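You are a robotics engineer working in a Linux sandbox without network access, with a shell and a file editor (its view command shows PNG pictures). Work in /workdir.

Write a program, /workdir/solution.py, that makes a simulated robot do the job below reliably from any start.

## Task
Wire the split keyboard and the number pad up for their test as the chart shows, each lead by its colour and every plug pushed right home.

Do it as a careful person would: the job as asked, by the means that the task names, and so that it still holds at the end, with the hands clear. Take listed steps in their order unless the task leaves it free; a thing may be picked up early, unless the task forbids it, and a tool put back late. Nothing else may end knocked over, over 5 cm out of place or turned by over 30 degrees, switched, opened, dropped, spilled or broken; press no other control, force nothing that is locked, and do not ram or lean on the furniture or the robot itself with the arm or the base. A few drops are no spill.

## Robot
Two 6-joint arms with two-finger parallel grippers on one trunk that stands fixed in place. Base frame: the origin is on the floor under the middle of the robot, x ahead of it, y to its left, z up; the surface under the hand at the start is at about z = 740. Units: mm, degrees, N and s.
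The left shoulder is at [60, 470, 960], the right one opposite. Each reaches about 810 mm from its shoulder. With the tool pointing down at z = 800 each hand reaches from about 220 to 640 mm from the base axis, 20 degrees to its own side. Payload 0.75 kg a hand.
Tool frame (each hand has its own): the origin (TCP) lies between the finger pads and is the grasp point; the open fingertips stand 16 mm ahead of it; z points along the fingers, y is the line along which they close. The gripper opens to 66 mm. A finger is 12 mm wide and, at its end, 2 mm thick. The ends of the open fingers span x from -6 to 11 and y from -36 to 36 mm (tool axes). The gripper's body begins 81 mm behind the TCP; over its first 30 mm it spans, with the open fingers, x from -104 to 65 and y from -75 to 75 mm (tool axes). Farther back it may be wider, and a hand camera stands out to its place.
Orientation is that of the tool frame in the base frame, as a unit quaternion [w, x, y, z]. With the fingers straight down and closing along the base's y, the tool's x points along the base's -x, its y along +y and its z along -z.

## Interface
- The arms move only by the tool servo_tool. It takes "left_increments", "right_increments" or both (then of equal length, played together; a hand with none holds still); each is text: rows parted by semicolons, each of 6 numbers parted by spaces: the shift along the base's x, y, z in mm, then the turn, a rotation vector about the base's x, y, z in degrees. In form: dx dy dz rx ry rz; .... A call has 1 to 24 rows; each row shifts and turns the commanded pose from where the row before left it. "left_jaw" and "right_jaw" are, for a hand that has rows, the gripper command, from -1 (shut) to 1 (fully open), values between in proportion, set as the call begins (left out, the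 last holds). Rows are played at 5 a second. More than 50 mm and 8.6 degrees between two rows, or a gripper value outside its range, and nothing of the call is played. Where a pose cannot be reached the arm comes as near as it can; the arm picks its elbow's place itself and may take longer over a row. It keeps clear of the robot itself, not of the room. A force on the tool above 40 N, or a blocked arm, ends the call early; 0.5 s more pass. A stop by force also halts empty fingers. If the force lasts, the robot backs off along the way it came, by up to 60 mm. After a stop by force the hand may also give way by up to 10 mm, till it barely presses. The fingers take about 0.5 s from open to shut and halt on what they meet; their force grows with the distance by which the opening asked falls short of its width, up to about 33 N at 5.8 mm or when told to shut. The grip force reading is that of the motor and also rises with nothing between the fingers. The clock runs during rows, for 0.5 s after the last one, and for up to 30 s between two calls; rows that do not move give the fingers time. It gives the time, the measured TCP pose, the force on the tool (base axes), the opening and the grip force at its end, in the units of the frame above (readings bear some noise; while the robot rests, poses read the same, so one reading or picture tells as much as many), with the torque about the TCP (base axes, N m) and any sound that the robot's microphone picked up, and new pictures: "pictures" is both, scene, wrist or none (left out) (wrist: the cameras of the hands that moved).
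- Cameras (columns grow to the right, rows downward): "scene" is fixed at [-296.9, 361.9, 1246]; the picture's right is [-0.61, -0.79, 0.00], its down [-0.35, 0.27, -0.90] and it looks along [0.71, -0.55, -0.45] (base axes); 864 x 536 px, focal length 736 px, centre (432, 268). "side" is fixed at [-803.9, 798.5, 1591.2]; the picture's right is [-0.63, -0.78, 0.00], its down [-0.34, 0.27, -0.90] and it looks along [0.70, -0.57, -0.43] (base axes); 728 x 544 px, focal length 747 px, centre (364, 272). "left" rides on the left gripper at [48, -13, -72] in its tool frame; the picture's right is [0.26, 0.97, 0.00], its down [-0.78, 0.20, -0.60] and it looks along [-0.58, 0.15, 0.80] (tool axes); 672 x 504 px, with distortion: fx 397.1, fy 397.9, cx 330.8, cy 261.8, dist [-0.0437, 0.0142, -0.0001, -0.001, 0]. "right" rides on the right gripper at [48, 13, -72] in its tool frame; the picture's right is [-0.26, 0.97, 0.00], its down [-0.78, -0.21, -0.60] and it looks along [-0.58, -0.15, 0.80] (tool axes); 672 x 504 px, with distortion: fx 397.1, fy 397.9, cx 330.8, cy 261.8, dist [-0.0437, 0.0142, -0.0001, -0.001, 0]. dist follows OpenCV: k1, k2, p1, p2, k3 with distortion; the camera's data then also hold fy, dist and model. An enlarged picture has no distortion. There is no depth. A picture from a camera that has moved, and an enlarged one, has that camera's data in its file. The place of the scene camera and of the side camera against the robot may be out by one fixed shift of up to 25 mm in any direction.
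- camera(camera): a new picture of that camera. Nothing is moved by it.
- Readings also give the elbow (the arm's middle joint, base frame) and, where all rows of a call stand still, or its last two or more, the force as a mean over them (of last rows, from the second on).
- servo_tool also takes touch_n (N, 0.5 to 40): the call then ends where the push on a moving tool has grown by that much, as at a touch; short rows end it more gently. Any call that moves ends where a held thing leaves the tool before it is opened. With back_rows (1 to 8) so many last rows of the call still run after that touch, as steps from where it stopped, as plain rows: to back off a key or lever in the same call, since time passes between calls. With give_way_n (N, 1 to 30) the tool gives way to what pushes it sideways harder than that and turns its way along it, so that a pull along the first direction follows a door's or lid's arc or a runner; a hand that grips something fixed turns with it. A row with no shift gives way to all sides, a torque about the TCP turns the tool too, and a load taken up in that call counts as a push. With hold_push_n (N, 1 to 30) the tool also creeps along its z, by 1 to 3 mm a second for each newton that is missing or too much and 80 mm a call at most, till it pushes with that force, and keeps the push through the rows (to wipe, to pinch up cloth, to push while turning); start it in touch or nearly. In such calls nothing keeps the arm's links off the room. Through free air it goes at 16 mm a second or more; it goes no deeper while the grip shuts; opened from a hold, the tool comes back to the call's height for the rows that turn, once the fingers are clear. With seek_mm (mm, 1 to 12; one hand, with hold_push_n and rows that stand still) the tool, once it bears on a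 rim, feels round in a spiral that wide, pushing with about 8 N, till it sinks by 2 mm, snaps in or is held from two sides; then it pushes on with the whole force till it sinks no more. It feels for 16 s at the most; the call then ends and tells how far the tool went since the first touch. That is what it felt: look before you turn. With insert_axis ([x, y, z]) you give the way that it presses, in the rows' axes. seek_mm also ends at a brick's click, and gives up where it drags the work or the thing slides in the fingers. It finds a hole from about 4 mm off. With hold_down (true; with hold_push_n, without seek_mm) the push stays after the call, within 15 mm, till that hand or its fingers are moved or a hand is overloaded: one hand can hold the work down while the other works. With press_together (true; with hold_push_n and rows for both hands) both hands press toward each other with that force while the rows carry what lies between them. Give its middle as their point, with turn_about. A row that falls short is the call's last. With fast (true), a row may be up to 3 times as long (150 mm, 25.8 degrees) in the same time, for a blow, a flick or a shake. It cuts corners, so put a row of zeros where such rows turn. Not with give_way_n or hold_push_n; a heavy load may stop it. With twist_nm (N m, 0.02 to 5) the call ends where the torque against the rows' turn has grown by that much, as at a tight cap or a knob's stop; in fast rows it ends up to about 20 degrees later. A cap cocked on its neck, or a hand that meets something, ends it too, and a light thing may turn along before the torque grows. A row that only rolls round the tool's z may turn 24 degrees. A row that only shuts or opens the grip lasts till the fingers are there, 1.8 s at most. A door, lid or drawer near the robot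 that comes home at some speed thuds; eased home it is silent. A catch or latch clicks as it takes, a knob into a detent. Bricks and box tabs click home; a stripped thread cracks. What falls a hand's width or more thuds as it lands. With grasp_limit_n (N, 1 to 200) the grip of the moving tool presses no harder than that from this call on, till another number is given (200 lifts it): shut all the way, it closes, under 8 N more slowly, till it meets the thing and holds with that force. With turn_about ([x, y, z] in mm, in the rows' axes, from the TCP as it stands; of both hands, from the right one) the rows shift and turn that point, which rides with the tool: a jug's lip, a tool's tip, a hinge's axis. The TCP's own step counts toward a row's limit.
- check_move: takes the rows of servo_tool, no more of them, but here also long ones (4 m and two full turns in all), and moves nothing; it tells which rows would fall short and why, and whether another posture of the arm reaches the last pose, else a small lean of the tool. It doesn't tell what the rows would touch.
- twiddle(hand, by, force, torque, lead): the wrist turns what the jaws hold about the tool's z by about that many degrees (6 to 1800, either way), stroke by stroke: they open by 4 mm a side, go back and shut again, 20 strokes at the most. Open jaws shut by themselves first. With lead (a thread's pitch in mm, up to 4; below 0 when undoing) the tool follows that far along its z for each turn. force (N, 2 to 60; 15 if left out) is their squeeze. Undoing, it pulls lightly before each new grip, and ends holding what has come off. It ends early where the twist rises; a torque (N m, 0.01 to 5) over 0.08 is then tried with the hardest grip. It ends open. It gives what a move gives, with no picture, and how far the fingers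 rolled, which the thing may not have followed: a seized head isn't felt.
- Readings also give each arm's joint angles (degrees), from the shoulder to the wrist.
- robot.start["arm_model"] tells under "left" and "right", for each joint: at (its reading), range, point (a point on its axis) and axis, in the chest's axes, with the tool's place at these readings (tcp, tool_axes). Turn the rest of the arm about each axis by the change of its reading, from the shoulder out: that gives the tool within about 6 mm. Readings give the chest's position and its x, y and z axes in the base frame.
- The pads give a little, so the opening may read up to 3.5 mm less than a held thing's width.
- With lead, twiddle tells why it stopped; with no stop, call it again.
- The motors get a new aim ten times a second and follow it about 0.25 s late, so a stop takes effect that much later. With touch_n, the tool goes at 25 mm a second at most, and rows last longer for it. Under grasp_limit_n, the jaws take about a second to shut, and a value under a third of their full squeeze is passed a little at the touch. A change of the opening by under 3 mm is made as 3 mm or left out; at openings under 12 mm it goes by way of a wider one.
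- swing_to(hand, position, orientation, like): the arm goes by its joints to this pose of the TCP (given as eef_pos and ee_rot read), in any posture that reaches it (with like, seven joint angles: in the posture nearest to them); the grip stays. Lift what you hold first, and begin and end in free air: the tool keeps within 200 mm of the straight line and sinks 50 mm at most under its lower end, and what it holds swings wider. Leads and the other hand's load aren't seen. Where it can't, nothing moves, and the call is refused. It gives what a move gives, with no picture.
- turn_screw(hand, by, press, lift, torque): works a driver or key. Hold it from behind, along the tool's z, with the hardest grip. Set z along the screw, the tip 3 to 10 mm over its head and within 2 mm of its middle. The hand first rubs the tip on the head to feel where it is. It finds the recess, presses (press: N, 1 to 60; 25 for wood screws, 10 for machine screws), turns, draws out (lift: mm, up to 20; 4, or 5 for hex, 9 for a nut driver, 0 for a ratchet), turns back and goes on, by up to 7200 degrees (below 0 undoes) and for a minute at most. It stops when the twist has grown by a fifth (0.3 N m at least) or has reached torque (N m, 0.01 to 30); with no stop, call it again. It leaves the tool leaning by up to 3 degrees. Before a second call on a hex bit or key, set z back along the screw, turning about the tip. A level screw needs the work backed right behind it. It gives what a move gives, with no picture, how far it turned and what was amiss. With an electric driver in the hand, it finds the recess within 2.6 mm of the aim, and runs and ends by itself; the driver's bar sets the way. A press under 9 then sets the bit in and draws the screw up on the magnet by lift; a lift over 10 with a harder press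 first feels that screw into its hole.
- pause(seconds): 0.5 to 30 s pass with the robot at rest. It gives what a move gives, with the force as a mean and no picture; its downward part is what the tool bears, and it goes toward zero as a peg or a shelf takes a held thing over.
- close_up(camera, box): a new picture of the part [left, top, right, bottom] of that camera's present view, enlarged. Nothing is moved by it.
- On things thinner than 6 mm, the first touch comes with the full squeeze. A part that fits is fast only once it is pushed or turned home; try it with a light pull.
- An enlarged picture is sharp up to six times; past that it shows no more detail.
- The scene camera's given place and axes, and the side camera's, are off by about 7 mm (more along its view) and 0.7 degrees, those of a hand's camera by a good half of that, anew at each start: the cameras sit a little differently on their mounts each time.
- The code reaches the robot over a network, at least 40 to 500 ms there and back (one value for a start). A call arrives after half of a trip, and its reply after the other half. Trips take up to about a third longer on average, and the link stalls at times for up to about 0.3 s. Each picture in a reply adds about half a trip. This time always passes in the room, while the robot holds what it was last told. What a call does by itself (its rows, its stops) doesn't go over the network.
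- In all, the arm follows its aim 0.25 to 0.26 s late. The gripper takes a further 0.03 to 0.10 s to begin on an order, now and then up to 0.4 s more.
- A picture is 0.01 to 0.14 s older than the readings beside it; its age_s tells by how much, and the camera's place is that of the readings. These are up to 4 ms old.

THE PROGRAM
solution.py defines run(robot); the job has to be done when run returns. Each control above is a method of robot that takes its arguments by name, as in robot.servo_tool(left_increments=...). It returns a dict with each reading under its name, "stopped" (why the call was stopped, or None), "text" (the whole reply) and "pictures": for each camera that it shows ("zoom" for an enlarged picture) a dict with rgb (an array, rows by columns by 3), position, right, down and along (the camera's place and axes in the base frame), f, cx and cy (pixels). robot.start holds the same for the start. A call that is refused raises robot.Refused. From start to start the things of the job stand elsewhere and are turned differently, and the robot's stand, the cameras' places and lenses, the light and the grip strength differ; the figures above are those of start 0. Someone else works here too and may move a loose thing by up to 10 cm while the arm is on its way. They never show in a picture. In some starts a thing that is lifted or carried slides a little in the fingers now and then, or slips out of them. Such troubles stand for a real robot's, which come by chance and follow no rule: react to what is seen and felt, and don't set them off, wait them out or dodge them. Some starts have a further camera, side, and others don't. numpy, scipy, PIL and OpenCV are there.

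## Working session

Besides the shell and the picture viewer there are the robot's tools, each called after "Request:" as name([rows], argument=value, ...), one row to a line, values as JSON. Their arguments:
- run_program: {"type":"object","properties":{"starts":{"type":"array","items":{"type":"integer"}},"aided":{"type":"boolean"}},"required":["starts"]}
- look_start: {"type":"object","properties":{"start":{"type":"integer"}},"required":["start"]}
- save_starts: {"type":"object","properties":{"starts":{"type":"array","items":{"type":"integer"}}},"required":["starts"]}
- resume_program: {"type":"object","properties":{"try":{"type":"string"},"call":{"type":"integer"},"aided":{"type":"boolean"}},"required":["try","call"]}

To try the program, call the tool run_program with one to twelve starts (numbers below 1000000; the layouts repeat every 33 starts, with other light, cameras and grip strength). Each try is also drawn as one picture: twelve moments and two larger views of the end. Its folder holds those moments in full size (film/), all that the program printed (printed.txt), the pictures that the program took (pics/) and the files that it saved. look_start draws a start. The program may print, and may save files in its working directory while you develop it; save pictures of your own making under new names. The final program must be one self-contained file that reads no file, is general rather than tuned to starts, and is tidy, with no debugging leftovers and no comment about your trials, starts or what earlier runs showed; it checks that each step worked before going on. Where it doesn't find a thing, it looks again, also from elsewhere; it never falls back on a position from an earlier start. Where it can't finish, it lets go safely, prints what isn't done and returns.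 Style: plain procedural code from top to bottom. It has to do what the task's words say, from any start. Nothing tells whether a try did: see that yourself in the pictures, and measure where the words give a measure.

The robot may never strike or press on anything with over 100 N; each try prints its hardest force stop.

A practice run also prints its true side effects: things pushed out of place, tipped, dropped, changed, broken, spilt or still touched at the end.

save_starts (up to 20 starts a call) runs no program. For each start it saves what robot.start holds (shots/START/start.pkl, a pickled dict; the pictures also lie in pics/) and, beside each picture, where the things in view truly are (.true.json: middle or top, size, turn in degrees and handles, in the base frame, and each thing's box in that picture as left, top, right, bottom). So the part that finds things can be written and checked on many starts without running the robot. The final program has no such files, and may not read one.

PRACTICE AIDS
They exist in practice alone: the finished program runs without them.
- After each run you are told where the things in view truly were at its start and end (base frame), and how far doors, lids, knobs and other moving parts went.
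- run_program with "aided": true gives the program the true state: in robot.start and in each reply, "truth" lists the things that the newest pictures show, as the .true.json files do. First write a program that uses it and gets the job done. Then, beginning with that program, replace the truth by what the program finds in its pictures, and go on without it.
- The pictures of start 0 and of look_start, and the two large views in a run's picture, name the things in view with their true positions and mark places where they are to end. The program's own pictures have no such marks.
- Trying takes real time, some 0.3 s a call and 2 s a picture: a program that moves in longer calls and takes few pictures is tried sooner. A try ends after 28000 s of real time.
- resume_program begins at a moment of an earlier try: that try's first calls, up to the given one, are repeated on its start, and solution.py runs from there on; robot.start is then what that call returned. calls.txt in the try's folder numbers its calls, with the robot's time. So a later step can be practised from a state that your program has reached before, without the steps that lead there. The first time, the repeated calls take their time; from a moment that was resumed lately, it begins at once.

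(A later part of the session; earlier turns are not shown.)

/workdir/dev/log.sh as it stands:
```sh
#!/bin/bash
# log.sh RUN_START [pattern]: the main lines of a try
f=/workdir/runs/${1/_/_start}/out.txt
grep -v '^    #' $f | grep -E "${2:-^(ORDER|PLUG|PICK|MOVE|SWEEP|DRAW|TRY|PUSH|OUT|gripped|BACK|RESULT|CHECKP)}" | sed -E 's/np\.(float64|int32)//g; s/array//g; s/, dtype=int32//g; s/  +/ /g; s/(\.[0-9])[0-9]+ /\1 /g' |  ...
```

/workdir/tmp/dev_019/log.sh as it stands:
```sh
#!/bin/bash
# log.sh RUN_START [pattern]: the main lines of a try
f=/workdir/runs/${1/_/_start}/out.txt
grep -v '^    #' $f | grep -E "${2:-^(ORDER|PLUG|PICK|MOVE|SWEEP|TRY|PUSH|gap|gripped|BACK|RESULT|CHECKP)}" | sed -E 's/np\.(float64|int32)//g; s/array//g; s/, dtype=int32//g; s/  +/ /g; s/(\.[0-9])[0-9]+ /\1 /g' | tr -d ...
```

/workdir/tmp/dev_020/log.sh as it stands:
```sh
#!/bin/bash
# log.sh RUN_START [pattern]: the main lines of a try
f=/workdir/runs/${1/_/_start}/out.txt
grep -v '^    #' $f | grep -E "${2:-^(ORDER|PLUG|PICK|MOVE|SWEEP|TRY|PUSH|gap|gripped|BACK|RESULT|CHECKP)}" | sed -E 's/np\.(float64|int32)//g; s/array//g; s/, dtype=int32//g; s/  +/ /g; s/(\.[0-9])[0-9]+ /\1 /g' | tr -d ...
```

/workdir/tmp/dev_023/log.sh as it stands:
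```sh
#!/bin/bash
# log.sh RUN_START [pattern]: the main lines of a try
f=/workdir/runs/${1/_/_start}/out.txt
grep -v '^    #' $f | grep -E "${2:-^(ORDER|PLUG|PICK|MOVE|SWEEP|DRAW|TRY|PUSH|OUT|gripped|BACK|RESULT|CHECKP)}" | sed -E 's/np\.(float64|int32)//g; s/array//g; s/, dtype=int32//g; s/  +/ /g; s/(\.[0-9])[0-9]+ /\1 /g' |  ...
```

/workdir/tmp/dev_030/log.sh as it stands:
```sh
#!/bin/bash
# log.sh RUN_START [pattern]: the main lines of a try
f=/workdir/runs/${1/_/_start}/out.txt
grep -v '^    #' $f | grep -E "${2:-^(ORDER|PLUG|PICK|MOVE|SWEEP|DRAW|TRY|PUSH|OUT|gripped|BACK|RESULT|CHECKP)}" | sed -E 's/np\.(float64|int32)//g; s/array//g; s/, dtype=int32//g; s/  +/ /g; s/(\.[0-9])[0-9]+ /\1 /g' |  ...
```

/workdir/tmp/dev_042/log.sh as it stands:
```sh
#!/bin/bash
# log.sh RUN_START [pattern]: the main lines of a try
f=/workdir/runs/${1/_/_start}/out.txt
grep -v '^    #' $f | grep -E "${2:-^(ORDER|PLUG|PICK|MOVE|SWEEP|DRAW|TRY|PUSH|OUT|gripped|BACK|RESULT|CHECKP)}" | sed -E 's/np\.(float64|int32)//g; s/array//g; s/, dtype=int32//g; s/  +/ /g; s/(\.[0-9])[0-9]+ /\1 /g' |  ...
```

```bash
cd /workdir; dev/log.sh 042_228 | head -120
```

```text
ORDER [(black, supply, None), (black, tester, None), (white, tester, -93), (white, microphone, None), (yellow, tester, None), (yellow, number pad, Non
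CHECKPOINT 135 black supply
OUT None 0
PLUG black power [ 255.9 -472.5 749.66] -85.4 roll -15.5 supply room 160.1 T[240.0, -117.0, 746.0]/3.0/90 [259.0, -470.0, 746.0]/-177.0/90
MOVE to [ 281.1 -508.6 749.6 0. 0. -85.45] 0
PICK right {17.0, 20.0, -8.0, 0.0, 11.9, 24.9, 0.0, 0.0}
gripped 10.5 True [-12.2 -1.3 19.3 9.4 16.1 -1.44]
PLUG black power [ 280.2 -493.1 745.42] -81.5 roll -4.3 supply room 135.8 T[242.0, -141.0, 746.0]/8.0/90 [283.0, -490.0, 746.0]/-172.0/90
PICK right {17.0, 20.0, 0.0, 0.0, 11.9, 24.9, 0.0, 0.0}
gripped 10.5 True [-8.1 -0.8 21.4 2.3 20.9 -0.29]
OUT None 0.15
PLUG black power [ 321.9 -475.1 748.69] -52.2 roll -1.8 supply room 94.1 T[245.0, -172.0, 746.0]/-22.0/90 [325.0, -472.0, 746.0]/-142.0/90
PICK right {17.0, 20.0, 0.0, 0.0, 11.9, 21.4, 1.8, 6.0}
gripped 10.5 True [-11.2 -3.8 20.0 0.6 17.3 0.75]
TRY power supply right 20 home True [ 9.6 -0.1 0.15]
OUT -0.6 0.15
RESULT black supply True
CHECKPOINT 221 black tester
OUT None 0
PLUG black power [ 244.5 -223.7 745.76] 102.7 roll -5.6 tester room 173.2 T[245.0, -223.0, 746.0]/13.0/90 [406.0, -497.0, 780.0]/-90.0/89
MOVE to [ 295. -260.6 745.7 0. 0. 90. ] 0
PICK right {17.0, 30.0, 8.0, 0.0, 11.9, 24.9, 0.0, 0.0}
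gripped 10.5 True [-10.1 1.6 23.0 -6.6 29.0 1.19]
PLUG black power [ 296.0 -267.3 748.86] 79.8 roll 6.8 tester room 121.7 T[297.0, -266.0, 746.0]/-10.0/90 [406.0, -497.0, 780.0]/-90.0/90
PICK right {17.0, 20.0, 0.0, 0.0, 11.9, 24.9, 0.0, 0.0}
gripped 10.5 True [-10.1 1.3 19.9 0.0 17.3 -0.92]
TRY power tester right 20 home True [ 9.1 -1.2 2.2 ]
OUT -0.6 0.15
RESULT black tester True
CHECKPOINT 283 white tester
OUT None 0
PLUG white large jack [ 328.0 -235.4 750.24] 102.9 roll -0.6 tester room 89.7 T[326.0, -223.0, 747.0]/13.0/90 [403.0, -548.0, 747.0]/-167.0/90
MOVE to [ 353.1 -149.9 750.2 0. 0. 20. ] 0
PICK right {17.0, 20.0, -8.0, 0.0, 14.8, 27.8, 0.0, 0.0}
gripped 13.5 True [-11.1 -0.4 18.2 6.5 21. -0.49]
PLUG white large jack [ 340.7 -147.2 749.82] 31.3 roll 0.3 tester room 77.0 T[349.0, -139.0, 747.0]/-59.0/90 [353.0, -428.0, 748.0]/-157.0/90
PICK right {17.0, 20.0, 0.0, 0.0, 14.8, 27.8, 0.0, 0.0}
gripped 13.5 True [-10.5 6.0 15.8 -0.4 20.9 0.83]
DRAW [ 337.9 -148.7 825.75] [ 333. -100.3 825.36] -93.17
TRY large jack tester right 20 home True [29.4 -1.1 1.47]
OUT -0.4 0.15
RESULT white tester True
CHECKPOINT 350 white microphone
OUT None 0
PLUG white large jack [ 320.7 -378.4 750.14] -65.2 roll -1.3 microphone room 96.1 T[416.0, -254.0, 780.0]/-90.0/90 [327.0, -385.0, 748.0]/25.0/90
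PICK right {17.0, 20.0, 0.0, 0.0, 14.8, 27.8, 0.0, 0.0}
gripped 13.5 True [-13.3 0.9 15.0 -1.8 21.5 1.03]
TRY large jack microphone right 20 home True [30.6 -1.4 1.23]
OUT 0.0 0.15
RESULT white microphone True
CHECKPOINT 395 yellow tester
OUT None 0
PLUG yellow wide usb [284.6 -50.0 744.95] -87.2 roll 0.5 tester room 133.1 T[283.0, -47.0, 745.0]/-177.0/90
PICK right {17.0, 20.0, 0.0, 0.0, 16.0, 29.0, 0.0, 0.0}
gripped 14.7 True [-13.5 0.8 20.1 -0.1 20.5 0.03]
TRY wide usb tester right 20 home True [ 9.0 -1.3 0.11]
OUT -0.2 0.15
RESULT yellow tester True
CHECKPOINT 436 yellow number pad
OUT None 0
PLUG yellow narrow usb [268.2 106.3 744.94] 98.2 roll 0.1 number pad room 149.5 T[267.0, 106.0, 744.0]/8.0/90
PICK right {17.0, 20.0, 0.0, 0.0, 15.0, 28.0, 0.0, 0.0}
gripped 13.8 True [-11.0 1.1 21.0 -1.7 15.7 0.38]
TRY narrow usb number pad right 20 home True [ 6.6 -1.3 0.28]
OUT -0.5 0.15
RESULT yellow number pad True
CHECKPOINT 484 blue tester
OUT None 0
PLUG blue wide usb [ 202.7 -221.8 744.8 ] -93.2 roll 1.4 tester room 215.0 T[203.0, -220.0, 745.0]/177.0/90
SWEEP right (0, -32, 0) 1 behind 34 room 213.9 length 52.12
RESULT blue tester False
CHECKPOINT 542 blue left half
OUT None 0
PLUG blue narrow usb [229.6 256.6 744.86] 88.9 roll -0.6 left half room 174.4 T[228.0, 256.0, 744.0]/-1.0/90
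MOVE to [325.2 219.3 744.8 0. 0. 88.9 ] 0
PICK left {17.0, 5.0, -15.0, 180.0, 15.0, 28.0, 0.0, 0.0}
gripped 0.0 False [ 21.7 -2.2 20.7 6.5 -16.4 178.25]
PLUG blue narrow usb [224.8 257.2 744.6 ] 92.8 roll -4.2 left half room 179.2 T[223.0, 257.0, 744.0]/3.0/90
SWEEP left (0, -25, 0) 1 behind 34 room 178.2 length 54.11
PLUG blue narrow usb [229.2 257.3 744.17] 89.2 roll 2.6 left half room 174.8 T[228.0, 257.0, 744.0]/-1.0/90
MOVE to [325.1 259.3 744.1 0. 0. 89.23] 0
PICK left {17.0, 5.0, -15.0, 180.0, 15.0, 28.0, 0.0, 0.0}
gripped 14.1 True [ 21.2 1.2 17.2 6.6 -19.2 178.11]
PLUG blue narrow usb [319.7 244.2 744.87] 90.0 roll -6.0 left half room 84.3 T[318.0, 244.0, 744.0]/0.0/90
PICK left {17.0, 20.0, 0.0, 0.0, 15.0, 28.0, 0.0, 0.0}
gripped 13.8 True [-9.5 1.1 19.3 0.9 19.5 0.27]
TRY narrow usb left half left 20 home True [ 7. -0.2 0.75]
OUT -0.5 0.15
RESULT blue left half True
CHECKPOINT 628 red right half
OUT None 0
PLUG red small jack [405.5 157.4 746.5 ] 73.7 roll 1.8 right half room -1.4 T[404.0, 161.0, 746.0]/-16.0/90 [317.0, -135.0, 746.0]/164.0/90
MOVE to [343.9 198.7 746.5 0. 0. 73.79] 0
PICK left {39.0, 20.0, -15.0, 0.0, 5.5, 18.5, 0.0, 0.0}
gripped 2.4 True [-34.1 1.3 30.4 16.8 19.4 -2.99]
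PLUG red small jack [341.0 183.4 746.3 ] 77.7 roll -0.5 right half room 63.0 T[340.0, 187.0, 746.0]/-12.0/90 [325.0, -118.0, 746.0]/160.0/90
PICK left {17.0, 20.0, 0.0, 0.0, 10.9, 23.9, 0.0, 0.0}
gripped 9.6 True [-12.5 0.2 18.5 1.1 20.5 -0.46]
DRAW [338.9 180.6 828.79] [319.6 413.9 829.93] 422.23
TRY small jack right half left 20 home True [14. -0.6 1.38]
OUT -0.6 0.15
RESULT red right half True
CHECKPOINT 690 red left half
OUT None 0
PLUG red small jack [320.2 124.4 744.95] -84.6 roll -0.5 left half room 97.5 T[391.0, 192.0, 778.0]/-90.0/90 [319.0, 124.0, 746.0]/5.0/90
PICK left {17.0, 20.0, 0.0, 0.0, 10.9, 23.9, 0.0, 0.0}
gripped 9.6 True [-12.3 -0.1 17.9 2.5 19.4 -1.05]
TRY small jack left half left 20 home True [14.2 -0.6 0.95]
OUT -0.6 0.15
RESULT red left half True
CHECKPOINT 730 black supply
OUT -0.7 -0.26
RESULT black supply True
CHECKPOINT 734 black tester
OUT -0.7 -0.26
RESULT black tester True
CHECKPOINT 737 white tester
OUT -0.4 -0.07
RESULT white tester True
CHECKPOINT 740 white microphone
```

```bash
cd /workdir; f=runs/042_start228/out.txt; awk '/^CHECKPOINT 484/,/^CHECKPOINT 542/' $f | sed -E 's/np\.(float64|int32)//g; s/array//g; s/, dtype=int32//g; s/  +/ /g' | cut -c1-220
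```

```text
CHECKPOINT 484 blue tester
 #485 r 7 at [ 370.04 -210.74 871.09] aim [-6.84 8.31 0.34] F [2. 0. 3.] w 65.70 t661/1039
again tester KEYS [ 1.12 -0.16 0.25 -0.01 -0.08 -0.06] 30 39 
OUT None 0
 #488 r 9 at [ 215.51 -221.78 885.27] aim [-6.22 11.52 -0.4 ] F [ 0. -0. 2.] w 65.70 t664/1043
down on blue [ 202.61 -222.17 744.33] 130 [(0.93, ([0, 0]))]
 fit blue wide usb [ 202.74 -221.85 744.82] -93.25 roll 1.43 0.95 [0.77, 0.68, 0.68, 0.66]
 fit blue wide usb [ 202.74 -221.85 744.8 ] -93.26 roll 1.41 0.95 [0.95, 0.78, 0.77, 0.68]
PLUG blue wide usb [ 202.74 -221.85 744.8 ] -93.26 roll 1.41 tester room 215.06 T[203.0, -220.0, 745.0]/177.0/90
SWEEP right (0, -32, 0) 1 behind 34 room 213.91 length 52.12
 #491 r 4 at [ 201.89 -223.94 798.59] aim [ 1.79 15.6 1.46] F [-6. -4. 3.] w 44.70 t667/1047
 fit blue wide usb [ 202.3 -222.4 744.42] -93.47 roll -0.41 0.94 [0.94, 0.63, 0.63]
 #493 r 3 at [ 242.95 -201.6 805.06] aim [-1.12 16.49 3.76] F [-6. -6. 3.] w 0.00 t669/1049
 #494 r 2 at [ 220.04 -203.13 777.43] aim [-5.41 13.01 -2.43] F [1. 2. 3.] w 0.00 t670/1050
 #495 r 2 at [ 219.14 -203.31 773.88] aim [-1.58 17.33 -0.09] F [-4. -5. 4.] w 0.00 t671/1050
 #496 r 6 at [ 203.18 -201.48 771.19] aim [-1.92 15.61 6.67] F [ 6. 3. -5.] w 0.00 t673/1051
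 #497 r 6 at [ 202.57 -202.12 764.18] aim [ 2.21 14.88 1.93] F [-2. -1. 4.] w 0.00 t675/1053
 #498 r 3 at [ 201.24 -203.61 760.35] aim [ 2.71 15.25 1.65] F [-4. -3. 3.] w 0.00 t676/1053
 #499 r 3 at [ 201.43 -202.62 756.98] aim [ 3.44 15.2 -0.06] F [-5. -5. 7.] w 0.00 t677/1055
 #500 r 3 at [ 201.99 -201.22 756.07] aim [ 2.93 13.71 -3.74] F [-4. -4. 13.] w 0.00 t678/1057
set down [-1.17 1.19 2.06]
 #501 r 7 at [ 240.83 -199.19 757.32] aim [19.86 10.24 -0.4 ] F [-16. -6. 12.] w 0.00 heard: thud t680/1060
 #502 r 4 at [ 251.77 -203.11 846.2 ] aim [ 4.77 18.09 11.7 ] F [ 1. -0. -6.] w 0.00 t682/1062
 #503 r 4 at [ 250.91 -218.4 884.51] aim [-3.63 12.1 7.82] F [ 6. 6. -2.] w 65.70 t683/1063
down on blue [ 254.42 -222.4 744.42] 130 [(0.32, ([-77, 4]))]
 #505 r 2 at [ 219.8 -216.04 884.33] aim [-4.58 11.16 8.27] F [ 6. 5. -2.] w 65.70 t684/1065
down on blue [ 177. -218. 744.95] 50 []
 #507 r 5 at [ 231.84 -294.12 1000.96] aim [-2.58 10.59 11.36] F [ 0. 1. -5.] w 65.70 t686/1067
overview -10 -60 [[]]
 #509 r 6 at [ 228.39 -114.7 997.74] aim [-7.37 12.85 8.47] F [-4. -8. -4.] w 65.70 t688/1069
overview -10 120 [[]]
 #511 r 6 at [ 231.9 -298.27 1004.59] aim [-5.62 11.36 2.85] F [4. 5. 3.] w 65.70 t691/1071
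overview 0 -60 [[]]
 #513 r 5 at [ 229.55 -292.95 996.84] aim [-1.72 14.41 4.57] F [-7. -3. -2.] w 65.70 t692/1073
overview -24 -60 [[(0.35, (179), (-216))]]
 #515 r 5 at [ 227.88 -111.35 999.82] aim [-4.77 12.08 6.49] F [-3. -8. -2.] w 65.70 t695/1076
overview 0 120 [[(0.35, (179), (-216))]]
 #517 r 5 at [ 231.44 -117.14 1000.59] aim [-5.08 12.97 7.43] F [-5. -7. -2.] w 65.70 t696/1078
overview -24 120 [[(0.35, (179), (-216)), (0.34, (181), (-218))]]
 #519 r 10 at [ 228.6 -476.08 999.97] aim [ 2.23 10.09 1.65] F [6. 2. 3.] w 65.70 t699/1081
overview -10 -240 [[(0.34, (181), (-218)), (0.35, (179), (-216))]]
 #521 r 3 at [ 282.31 -469.49 997.32] aim [ 6.91 11.74 7.04] F [-6. -1. -3.] w 65.70 t701/1082
 #522 l 8 at [227.92 68.56 996.71] aim [-1.84 -4.12 -1.99] F [-4. 10. -3.] w 66.00 t703/1084
overview -10 300 [[(0.34, (181), (-218)), (0.35, (179), (-216)), (0.34, (227), (256))]]
 #524 l 8 at [ 279.57 331.24 1005.57] aim [ 0.18 -1.45 -9.77] F [ 5. -4. 2.] w 66.00 t706/1087
 #525 r 3 at [ 228.85 -472.28 1001.82] aim [1.51 7.5 2.41] F [5. 1. 3.] w 65.70 t707/1088
overview 0 -240 [[(0.34, (227), (256)), (0.34, (181), (-218)), (0.35, (179), (-216))]]
 #527 r 5 at [ 230.31 -475.94 1000.24] aim [5.03 8.81 1.48] F [-6. 1. -4.] w 65.70 t709/1090
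overview -24 -240 [[(0.34, (227), (256)), (0.34, (181), (-218)), (0.35, (179), (-216))]]
 #529 r 5 at [ 280.6 -467.92 1001.14] aim [1.11 9.67 2.59] F [ 6. -2. 2.] w 65.70 t711/1092
 #530 l 8 at [230.41 61.53 997.58] aim [-0.97 -1.53 -5.35] F [-4. 10. -2.] w 66.00 t713/1093
overview 0 300 [[(0.34, (227), (256)), (0.34, (181), (-218)), (0.35, (179), (-216)), (0.37, (227), (256))]]
 #532 l 5 at [229.8 65.56 999.28] aim [ 0.51 -0.71 -3.75] F [-6. 9. -3.] w 66.00 t715/1095
overview -24 300 [[(0.34, (227), (256)), (0.34, (181), (-218)), (0.35, (179), (-216)), (0.37, (227), (256))]]
 #534 l 7 at [221.13 256.46 882.89] aim [-1.07 0.52 -9.98] F [ 0. -2. 3.] w 66.00 t718/1098
down on blue [227. 256. 744.95] 55 [(0.89, ([2, 1]))]
 fit blue narrow usb [229.63 256.59 744.85] 88.90 roll -0.73 0.73 [0.68, 0.66, 0.65, 0.64]
 fit blue narrow usb [229.63 256.59 744.85] 88.90 roll -0.73 0.73 [0.73, 0.68, 0.68, 0.66]
 #537 l 4 at [ 229.66 225.26 1003.92] aim [ 0.03 -3.1 -2.23] F [ 1. 2. -5.] w 66.00 t720/1103
overview -10 460 [[(0.34, (227), (256)), (0.34, (181), (-218)), (0.35, (179), (-216)), (0.42, (227), (256))]]
 #539 l 3 at [230.49 224.82 999.59] aim [-1.67 0.36 -6.87] F [ 5. -6. 2.] w 66.00 t722/1105
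overview 0 460 [[(0.43, (227), (256))]]
 #541 l 5 at [229.92 224.15 999. ] aim [ 0.98 -2.02 -7.02] F [-5. 5. -1.] w 66.00 t724/1107
overview -24 460 [[(0.4, (229), (254))]]
RESULT blue tester False
CHECKPOINT 542 blue left half
```

```bash
cd /workdir; cat dev/plugs.py; cat dev/view.py
```

```text
from faces import *  # DEV

# ---------------------------------------------------------------- the plugs
# A plug's frame: origin in its shoulder, where the pin leaves the body; x toward the tip, z up.

TABLE = 740.0
BODY, BOOT = 28.0, 10.0  # the lengths of a plug's body and of the boot behind it
MIDDLE = np.array([-BODY / 2, 0, 0])
CORD = 4.5  # the thickness of a lead
ON_EDGE = ' on edge'  # a flat plug that stands on its narrow side counts as a kind of its own
BODIES = {'small jack': (10.87, 10.87), 'large jack': (14.83, 14.83), 'power': (11.86, 11.86),  # width, height
          'narrow usb': (15, 8.9), 'narrow usb on edge': (8.9, 15), 'wide usb': (16, 9.9), 'wide usb on edge': (9.9, 16)}
PINS = {'small jack': (14, 3.4, 3.4), 'large jack': (30, 6.25, 6.25), 'power': (9.5, 5.5, 5.5),  # length, width, height
        'narrow usb': (6.5, 8.3, 2.6), 'narrow usb on edge': (6.5, 2.6, 8.3), 'wide usb': (9, 12, 4.6), 'wide usb on edge': (9, 4.6, 12)}
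LEADS = {'black': 353, 'white': 334, 'yellow': 332, 'blue': 481, 'red': 308}  # how far apart the middles of a lead's plugs can lie
TINTS = {'red': (1, -1, 0), 'yellow': (0, 1, -1), 'blue': (-1, 0, 1),
         'white': (1 / 3, 1 / 3, 1 / 3), 'black': (-1 / 3, -1 / 3, -1 / 3)}  # mixes of red, green and blue that grow with each colour


def plug_parts(kind):
    """The corner points of the convex parts of a plug: body, boot and pin."""
    (width, height), (length, broad, thick) = BODIES[kind], PINS[kind]
    angles = np.radians(np.arange(0, 360, 15) + 7.5)
    circle = np.stack([np.cos(angles), np.sin(angles)], 1)

    def ring(x, width, height, radius):
        return np.c_[np.full(len(angles), x), np.sign(circle) * [width / 2 - radius, height / 2 - radius] + radius * circle]

    flat = 'usb' in kind
    bevel = 1.4 if flat else 1.1
    body = [ring(x, width - 2 * less, height - 2 * less, (bevel if flat else width / 2) - less)
            for depth, less in ((0, bevel), (0.3 * bevel, 0.3 * bevel), (bevel, 0)) for x in (-depth, depth - BODY)]
    boot = [ring(x, 2 * radius, 2 * radius, radius) for x, radius in ((-BODY, 3.8), (-BODY - BOOT, 2.8))]
    pin = [ring(x, broad - 2 * less, thick - 2 * less, 0.1 if flat else broad / 2 - less)
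           for x, less in ((0, 0), (length - 2, 0), (length, 0.7 if flat else 0.25 * broad))]
    return [np.vstack(part) for part in (body, boot, pin)]


def outline(view, pose, parts, spacing):
    """Points on the visible outline of a plug, their outward directions in the picture, and which lie on the pin."""
    shown = [pixels(view, place(pose, part)).astype(np.float32) for part in parts]
    hulls = [cv2.convexHull(spots, returnPoints=False)[:, 0] for spots in shown]
    rims = [spots[hull] for spots, hull in zip(shown, hulls)]
    from_ahead = place(inverse(pose), view['pose'][:3, 3])[0] > 0
    rows = []
    for index, (part, hull, rim) in enumerate(zip(parts, hulls, rims)):
        covers = rims[:1] if index else rims[1:2 + from_ahead]
        ring = np.vstack([rim, rim[:1]])
        run = np.r_[0, np.cumsum(norm(np.diff(ring, axis=0), axis=1))]
        for at in np.arange(spacing / 2, run[-1], spacing):
            k = np.searchsorted(run, at) - 1
            share = (at - run[k]) / (run[k + 1] - run[k])
            out = (ring[k + 1] - ring[k])[::-1] * [1, -1] / (run[k + 1] - run[k])
            probe = tuple(map(float, ring[k] + share * (ring[k + 1] - ring[k]) + 2 * out))
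            point = part[hull[k]] * (1 - share) + part[hull[(k + 1) % len(hull)]] * share
            if point[0] > 0.5 - BODY - BOOT and all(cv2.pointPolygonTest(cover, probe, False) < 0 for cover in covers):
                rows.append(np.r_[point, out, index])
    rows = np.reshape(rows, (-1, 6))
    return rows[:, :3], rows[:, 3:5], rows[:, 5] == 2


def find_edges(view, colour, spots, outs, on_pin, reach):
    """For each point of an outline: where the nearest sharp edge lies, how sharp it is (0 to 1), and whether it is in view."""
    steps = np.arange(-int(reach) - 2, int(reach) + 3)
    sides = np.stack([-outs[:, 1], outs[:, 0]], 1)
    grid = spots[:, None] + steps[None, :, None] * outs[:, None]
    rgb = np.mean([cv2.remap(view['soft'], (grid + k * sides[:, None]).astype(np.float32), None, cv2.INTER_LINEAR,
                             borderMode=cv2.BORDER_REPLICATE) for k in (-3, -1.5, 0, 1.5, 3)], 0)
    level, own = rgb.mean(2), rgb @ TINTS[colour]
    fall = np.where(on_pin[:, None], abs(level[:, :-2] - level[:, 2:]), own[:, :-2] - own[:, 2:]) / (level.mean(1, keepdims=True) + 15)
    crests = np.clip(fall[:, 1:-1], 0, None) * (fall[:, 1:-1] >= fall[:, :-2]) * (fall[:, 1:-1] > fall[:, 2:])
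    best = np.argmax(np.sqrt(crests) * np.exp(-0.5 * (steps[2:-2] / reach) ** 2), 1)
    rows = np.arange(len(spots))
    before, at, after = (fall[rows, best + k] for k in range(3))
    offset = steps[2:-2][best] + np.clip(0.5 * (before - after) / (before - 2 * at + after - 1e-9), -1, 1)
    shown = sample(view['clear'], spots[:, None] + np.array([-3, 3])[:, None] * outs[:, None]).min(1) > 0.99
    return spots + outs * offset[:, None], shown * crests[rows, best] ** 2 / (crests[rows, best] ** 2 + 0.06 ** 2), shown


def fit_plug(view, kind, colour, guess, doubt):
    """The pose of a plug from its outline, and the share of that outline that the picture bears out."""
    parts, middle, step = plug_parts(kind), frame(origin=MIDDLE), np.zeros(6)

    def posed(step):
        return guess @ middle @ nudge(step) @ inverse(middle)

    def offsets(step):
        return ((pixels(view, place(posed(step), points)) - edges) * outs).sum(1) / scale

    for reach in (3, 2, 1.5, 1, 0.6, 0.4):
        scale = view['focal'][0] / norm(posed(step)[:3, 3] - view['pose'][:3, 3])
        points, outs, on_pin = outline(view, posed(step), parts, 1.2 * scale)
        if len(points) < 8:
            return guess, 0.0
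        edges, sharp, shown = find_edges(view, colour, pixels(view, place(posed(step), points)), outs, on_pin, max(2, reach * scale))
        weight = sharp * np.where(on_pin, 0.6 if 'usb' in kind else 0.3, 1) / (reach / 4)
        step = solve(lambda step: (offsets(step) * weight)[:, None], step, doubt, 2)
    return posed(step), (sharp * np.exp(-0.5 * (offsets(step) / max(0.25, 0.9 / scale)) ** 2)).sum() / max(shown.sum(), 0.3 * len(shown))


def table_map(view, plane, low, high, density=1):
    """The view as it falls on a part of a frame's x-y plane (rows along x), and where it is clear."""
    x, y = np.meshgrid(*[np.arange(start, end, 1 / density) for start, end in zip(low, high)], indexing='ij')
    spots = pixels(view, place(plane, np.stack([x, y, 0 * x], -1)))
    return sample(view['rgb'], spots), cv2.erode(np.float32(sample(view['clear'], spots) > 0.99), np.ones((3, 3)))


def colour_share(rgb, clear, colour):
    """From 0 to 1: whether a pixel of a map of the table may have a lead's colour."""
    light = rgb.mean(2)
    if colour not in ('white', 'black'):
        return clear * np.clip((rgb @ TINTS[colour] / (light + 8) - (0.5 if colour == 'red' else 0.3)) / 0.2, 0, 1)
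    plain = clear * np.clip((0.45 - np.ptp(rgb, axis=2) / (light + 15)) / 0.1, 0, 1)
    sign = 1 if colour == 'white' else -1
    even = cv2.morphologyEx(clear * sign * np.log((cv2.blur(light, (3, 3)) + 8) / (np.median(light) + 8)), cv2.MORPH_CLOSE, np.ones((7, 7)))
    return plain * np.clip((cv2.morphologyEx(even, cv2.MORPH_TOPHAT, np.ones((35, 35))) - 0.08) / 0.15, 0, 1)


def spot_plugs(view, kind, colour, low, high):
    """Where plugs of a colour seem to lie in a part of the table: (score, pose), the best first."""
    width, height = BODIES[kind]
    level, eye = TABLE + height / 2, view['pose'][:3, 3]
    rgb, clear = table_map(view, frame(origin=(0, 0, level)), low, high)
    own = np.float32(colour_share(rgb, clear, colour))
    seeds = 2 * np.argwhere(cv2.blur(own, (5, 5))[::2, ::2] > 0.6)
    if not len(seeds):
        return []
    rgb = cv2.GaussianBlur(rgb, (0, 0), 0.7)
    light = rgb.mean(2)
    rise = np.stack(np.gradient(rgb @ TINTS[colour]), -1) * (clear / (light + 10))[..., None]
    rise -= cv2.GaussianBlur(np.clip(rise, -0.05, 0.05), (0, 0), 3)  # shadows have soft edges
    rise = cv2.GaussianBlur(np.float32(rise / np.hypot(norm(rise, axis=2, keepdims=True), 0.05)), (0, 0), 0.8)
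    layers, nearby = np.dstack([rise, own, 1 - clear]), cv2.dilate(cv2.blur(own, (3, 3)), np.ones((15, 15)))
    # Edges of the plug seen from above: place along it, half-width there, half-height there; ends have a half-width of zero.
    end = BODY / 2
    edges = [(x, width / 2, height / 2) for x in np.linspace(3 - end, end - 3, 5)]
    edges += [(-end - x, radius, radius) for x, radius in ((6, 3.2), (14, CORD / 2), (20, CORD / 2))]
    slopes, yaws = (seeds + low - eye[:2]) / (eye[2] - level), np.radians(np.arange(0, 360, 6))
    scores = np.zeros((len(seeds), len(yaws)))
    for k, yaw in enumerate(yaws):
        along, across = turn([0, 0, yaw])[:2, :2].T

        def at(points, image=layers):
            return sample(image, (seeds[:, None] + points)[..., ::-1])

        def falling(points, out):
            seen = at(points)
            return np.clip(-seen[..., :2] @ out, 0, 1) + 0.25 * seen[..., 3]

        x, side, top = np.transpose(edges)
        slant = abs(slopes @ across)[:, None]
        reach = np.where((side != top) & ('usb' in kind), side + 0.8 * top * slant, np.hypot(side, top * slant))
        flanks = [falling(x[:, None] * along + sign * reach[..., None] * across, sign * across) for sign in (-1, 1)]
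        reach = end + 0.3 * height * abs(slopes @ along)[:, None, None]
        corners = np.outer((-1, 1), across) * (width / 2 - 2)
        ends = [falling(sign * reach * along + corners, sign * along).mean(1) for sign in (-1, 1)]
        filled = at(np.outer((-9, -3, 3, 9), along))[..., 2:].sum(2).mean(1)
        cord = at(np.outer((-1, 1), along) * (end + 42), nearby) @ (1, -1)
        parts = [flank[:, :5].mean(1) for flank in flanks] + [np.mean(flanks, (0, 2), where=np.arange(8) > 4), np.mean(ends, 0)]
        scores[:, k] = np.prod(parts, 0) ** 0.25 * filled * (1 + 0.1 * cord)
        if colour == 'black':  # only its bright pin tells it from a shadow or a gap
            lights = at(np.outer((end + 4, end + 4, end + 4, -6, 0, 6), along) + np.outer((0, -6, 6, 0, 0, 0), across), light) + 10
            scores[:, k] *= np.interp(lights[:, 0] / lights[:, 3:].mean(1), (1.1, 1.7), (0.6, 1))
            scores[:, k] *= np.interp(lights[:, 0] / lights[:, 1:3].max(1), (0.9, 1.2), (1, 1.2))
    best, found = scores.max(1), []
    for index in np.argsort(-best)[:np.sum(best > 0.3)]:
        if all(norm(seeds[index] - seeds[other]) > 16 for other in found):
            found.append(index)
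    return [(best[k], frame(turn([0, 0, yaws[scores[k].argmax()]]), np.r_[seeds[k] + low, level]) @ frame(origin=-MIDDLE))
            for k in found]


def level_frame(pose):
    return frame(turn([0, 0, np.radians(heading(pose))]), pose[:3, 3])


def roll_of(pose):
    """The turn of a plug about its own axis, in degrees."""
    return np.degrees(np.arctan2(pose[2, 1], pose[2, 2]))


def clutter_around(plug, views):
    """The points, in a plug's level frame, where other things have sharp edges; the first view that shows a place counts."""
    parts = [place(plug['pose'], part) for part in plug_parts(plug['kind'])]
    sharp, known = False, False
    for view in views:
        rgb, clear = table_map(hiding(view, parts, 0.4), level_frame(plug['pose']), (-160, -120), (60, 120), 2)
        steep = 2 * np.hypot(*np.gradient(np.log(cv2.GaussianBlur(rgb, (0, 0), 0.7) + 12), axis=(0, 1))).max(2)
        clear = cv2.erode(clear, np.ones((2, 2))) > 0
        sharp, known = np.where(known, sharp, clear & (steep > 0.2)), known | clear
    return np.argwhere(sharp) / 2 + (-160, -120)


def cover_on(view, kind, pose):
    """For each small spot of a plug's back that shows another colour, how far it lies behind the shoulder."""
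    width, height = BODIES[kind]
    rgb, clear = table_map(view, pose @ frame(origin=(0, 0, 0.4 * height)), (2 - BODY, -0.35 * width), (-1.5, 0.35 * width), 2)
    shade = np.log(rgb + 25)
    shade -= np.median(shade[clear == clear.max()], 0)
    return BODY - 2 - np.nonzero(clear * ((np.ptp(shade, axis=2) > 0.52) | (abs(shade.mean(2)) > 0.75)))[0] / 2


def is_covered(cover, behind=0):
    """Whether another lead lies on a plug; with a grip this far behind its shoulder, so that the fingers would catch it."""
    return np.sum(cover > behind - 8) > 60
"""view.py RUN n1,n2,.. [cols] [w] : pictures with overlays"""
import sys,pickle; sys.path.insert(0,'/workdir/dev'); sys.path.insert(0,'/workdir')
from job import *
from montage import montage
def load(run,n):
    import os
    while not os.path.exists(f'/workdir/runs/{run}/v/{n:04d}.pkl'): n+=1
    m=pickle.load(open(f'/workdir/runs/{run}/v/{n:04d}.pkl','rb')); rgb=cv2.imread(f'/workdir/runs/{run}/v/{n:04d}.png')[:,:,::-1].copy()
    rgb=rgb.astype(np.float32); m.update(rgb=rgb,soft=cv2.GaussianBlur(rgb,(0,0),1.0),grey=rgb.mean(2),clear=np.ones(rgb.shape[:2],np.float32))
    return past_fingers(m,m['hand'],m['width'])
def marks(run):
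    out=[]
    try:
        with open(f'/workdir/runs/{run}/marks.pkl','rb') as f:
            while True: out.append(pickle.load(f))
    except (EOFError,FileNotFoundError): return out
def line(im,pts,c,closed=True): cv2.polylines(im,[np.int32(np.reshape(pts,(-1,2))*16)],closed,c,1,cv2.LINE_AA,4)
def overlay(v,ms,gain=1.4):
    im=np.clip(v['rgb'][:,:,::-1]*gain,0,255).astype(np.uint8).copy()
    for n,tag,d in ms:
        if n!=v['n']: continue
        if tag=='plug':
            for part in plug_parts(d['kind']): line(im,cv2.convexHull(pixels(v,place(d['pose'],part)).astype(np.float32)),(0,255,0))
            if d.get('hidden'):
                for f in both_fingers(FINGER,v['width'])+both_fingers(KNUCKLE,v['width']): line(im,cv2.convexHull(pixels(v,place(v['hand'],f)).astype(np.float32)),(255,128,0))
        if tag=='face':
            cs=d.get('centres',[])
            for c in d.get('shown',[]): cv2.circle(im,tuple(np.int32(pixels(v,place(d['pose'],c)))),6,(0,0,255),1)
            for c in cs: cv2.circle(im,tuple(np.int32(pixels(v,place(d['pose'],c)))),3,(0,255,255),-1)
        if tag=='points':
            for c in d['points']: cv2.circle(im,tuple(np.int32(pixels(v,c))),3,(255,0,255),-1)
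    return im[::-1,::-1]
if __name__=='__main__':
    ims=[];lab=[];rest=[]
    for a in sys.argv[1:]:
        if ':' not in a: rest.append(a); continue
        run,ns=a.split(':'); run=run.replace('_','_start'); ms=marks(run)
        for n in ns.split(','):
            v=load(run,int(n.rstrip('p'))); ims.append(overlay(v,[] if n.endswith('p') else ms)); lab.append(a.split(':')[0]+' '+str(v['n']))
    cols=int(rest[0]) if rest else 3; w=int(rest[1]) if len(rest)>1 else 500
    cv2.imwrite('/workdir/tmp/m.png',montage(ims,cols,(w,w*3//4),lab))
```

```bash
cd /workdir; python dev/view.py 042_228:489,492,504,506,514,518 3 640
```

```text
(no output)
```

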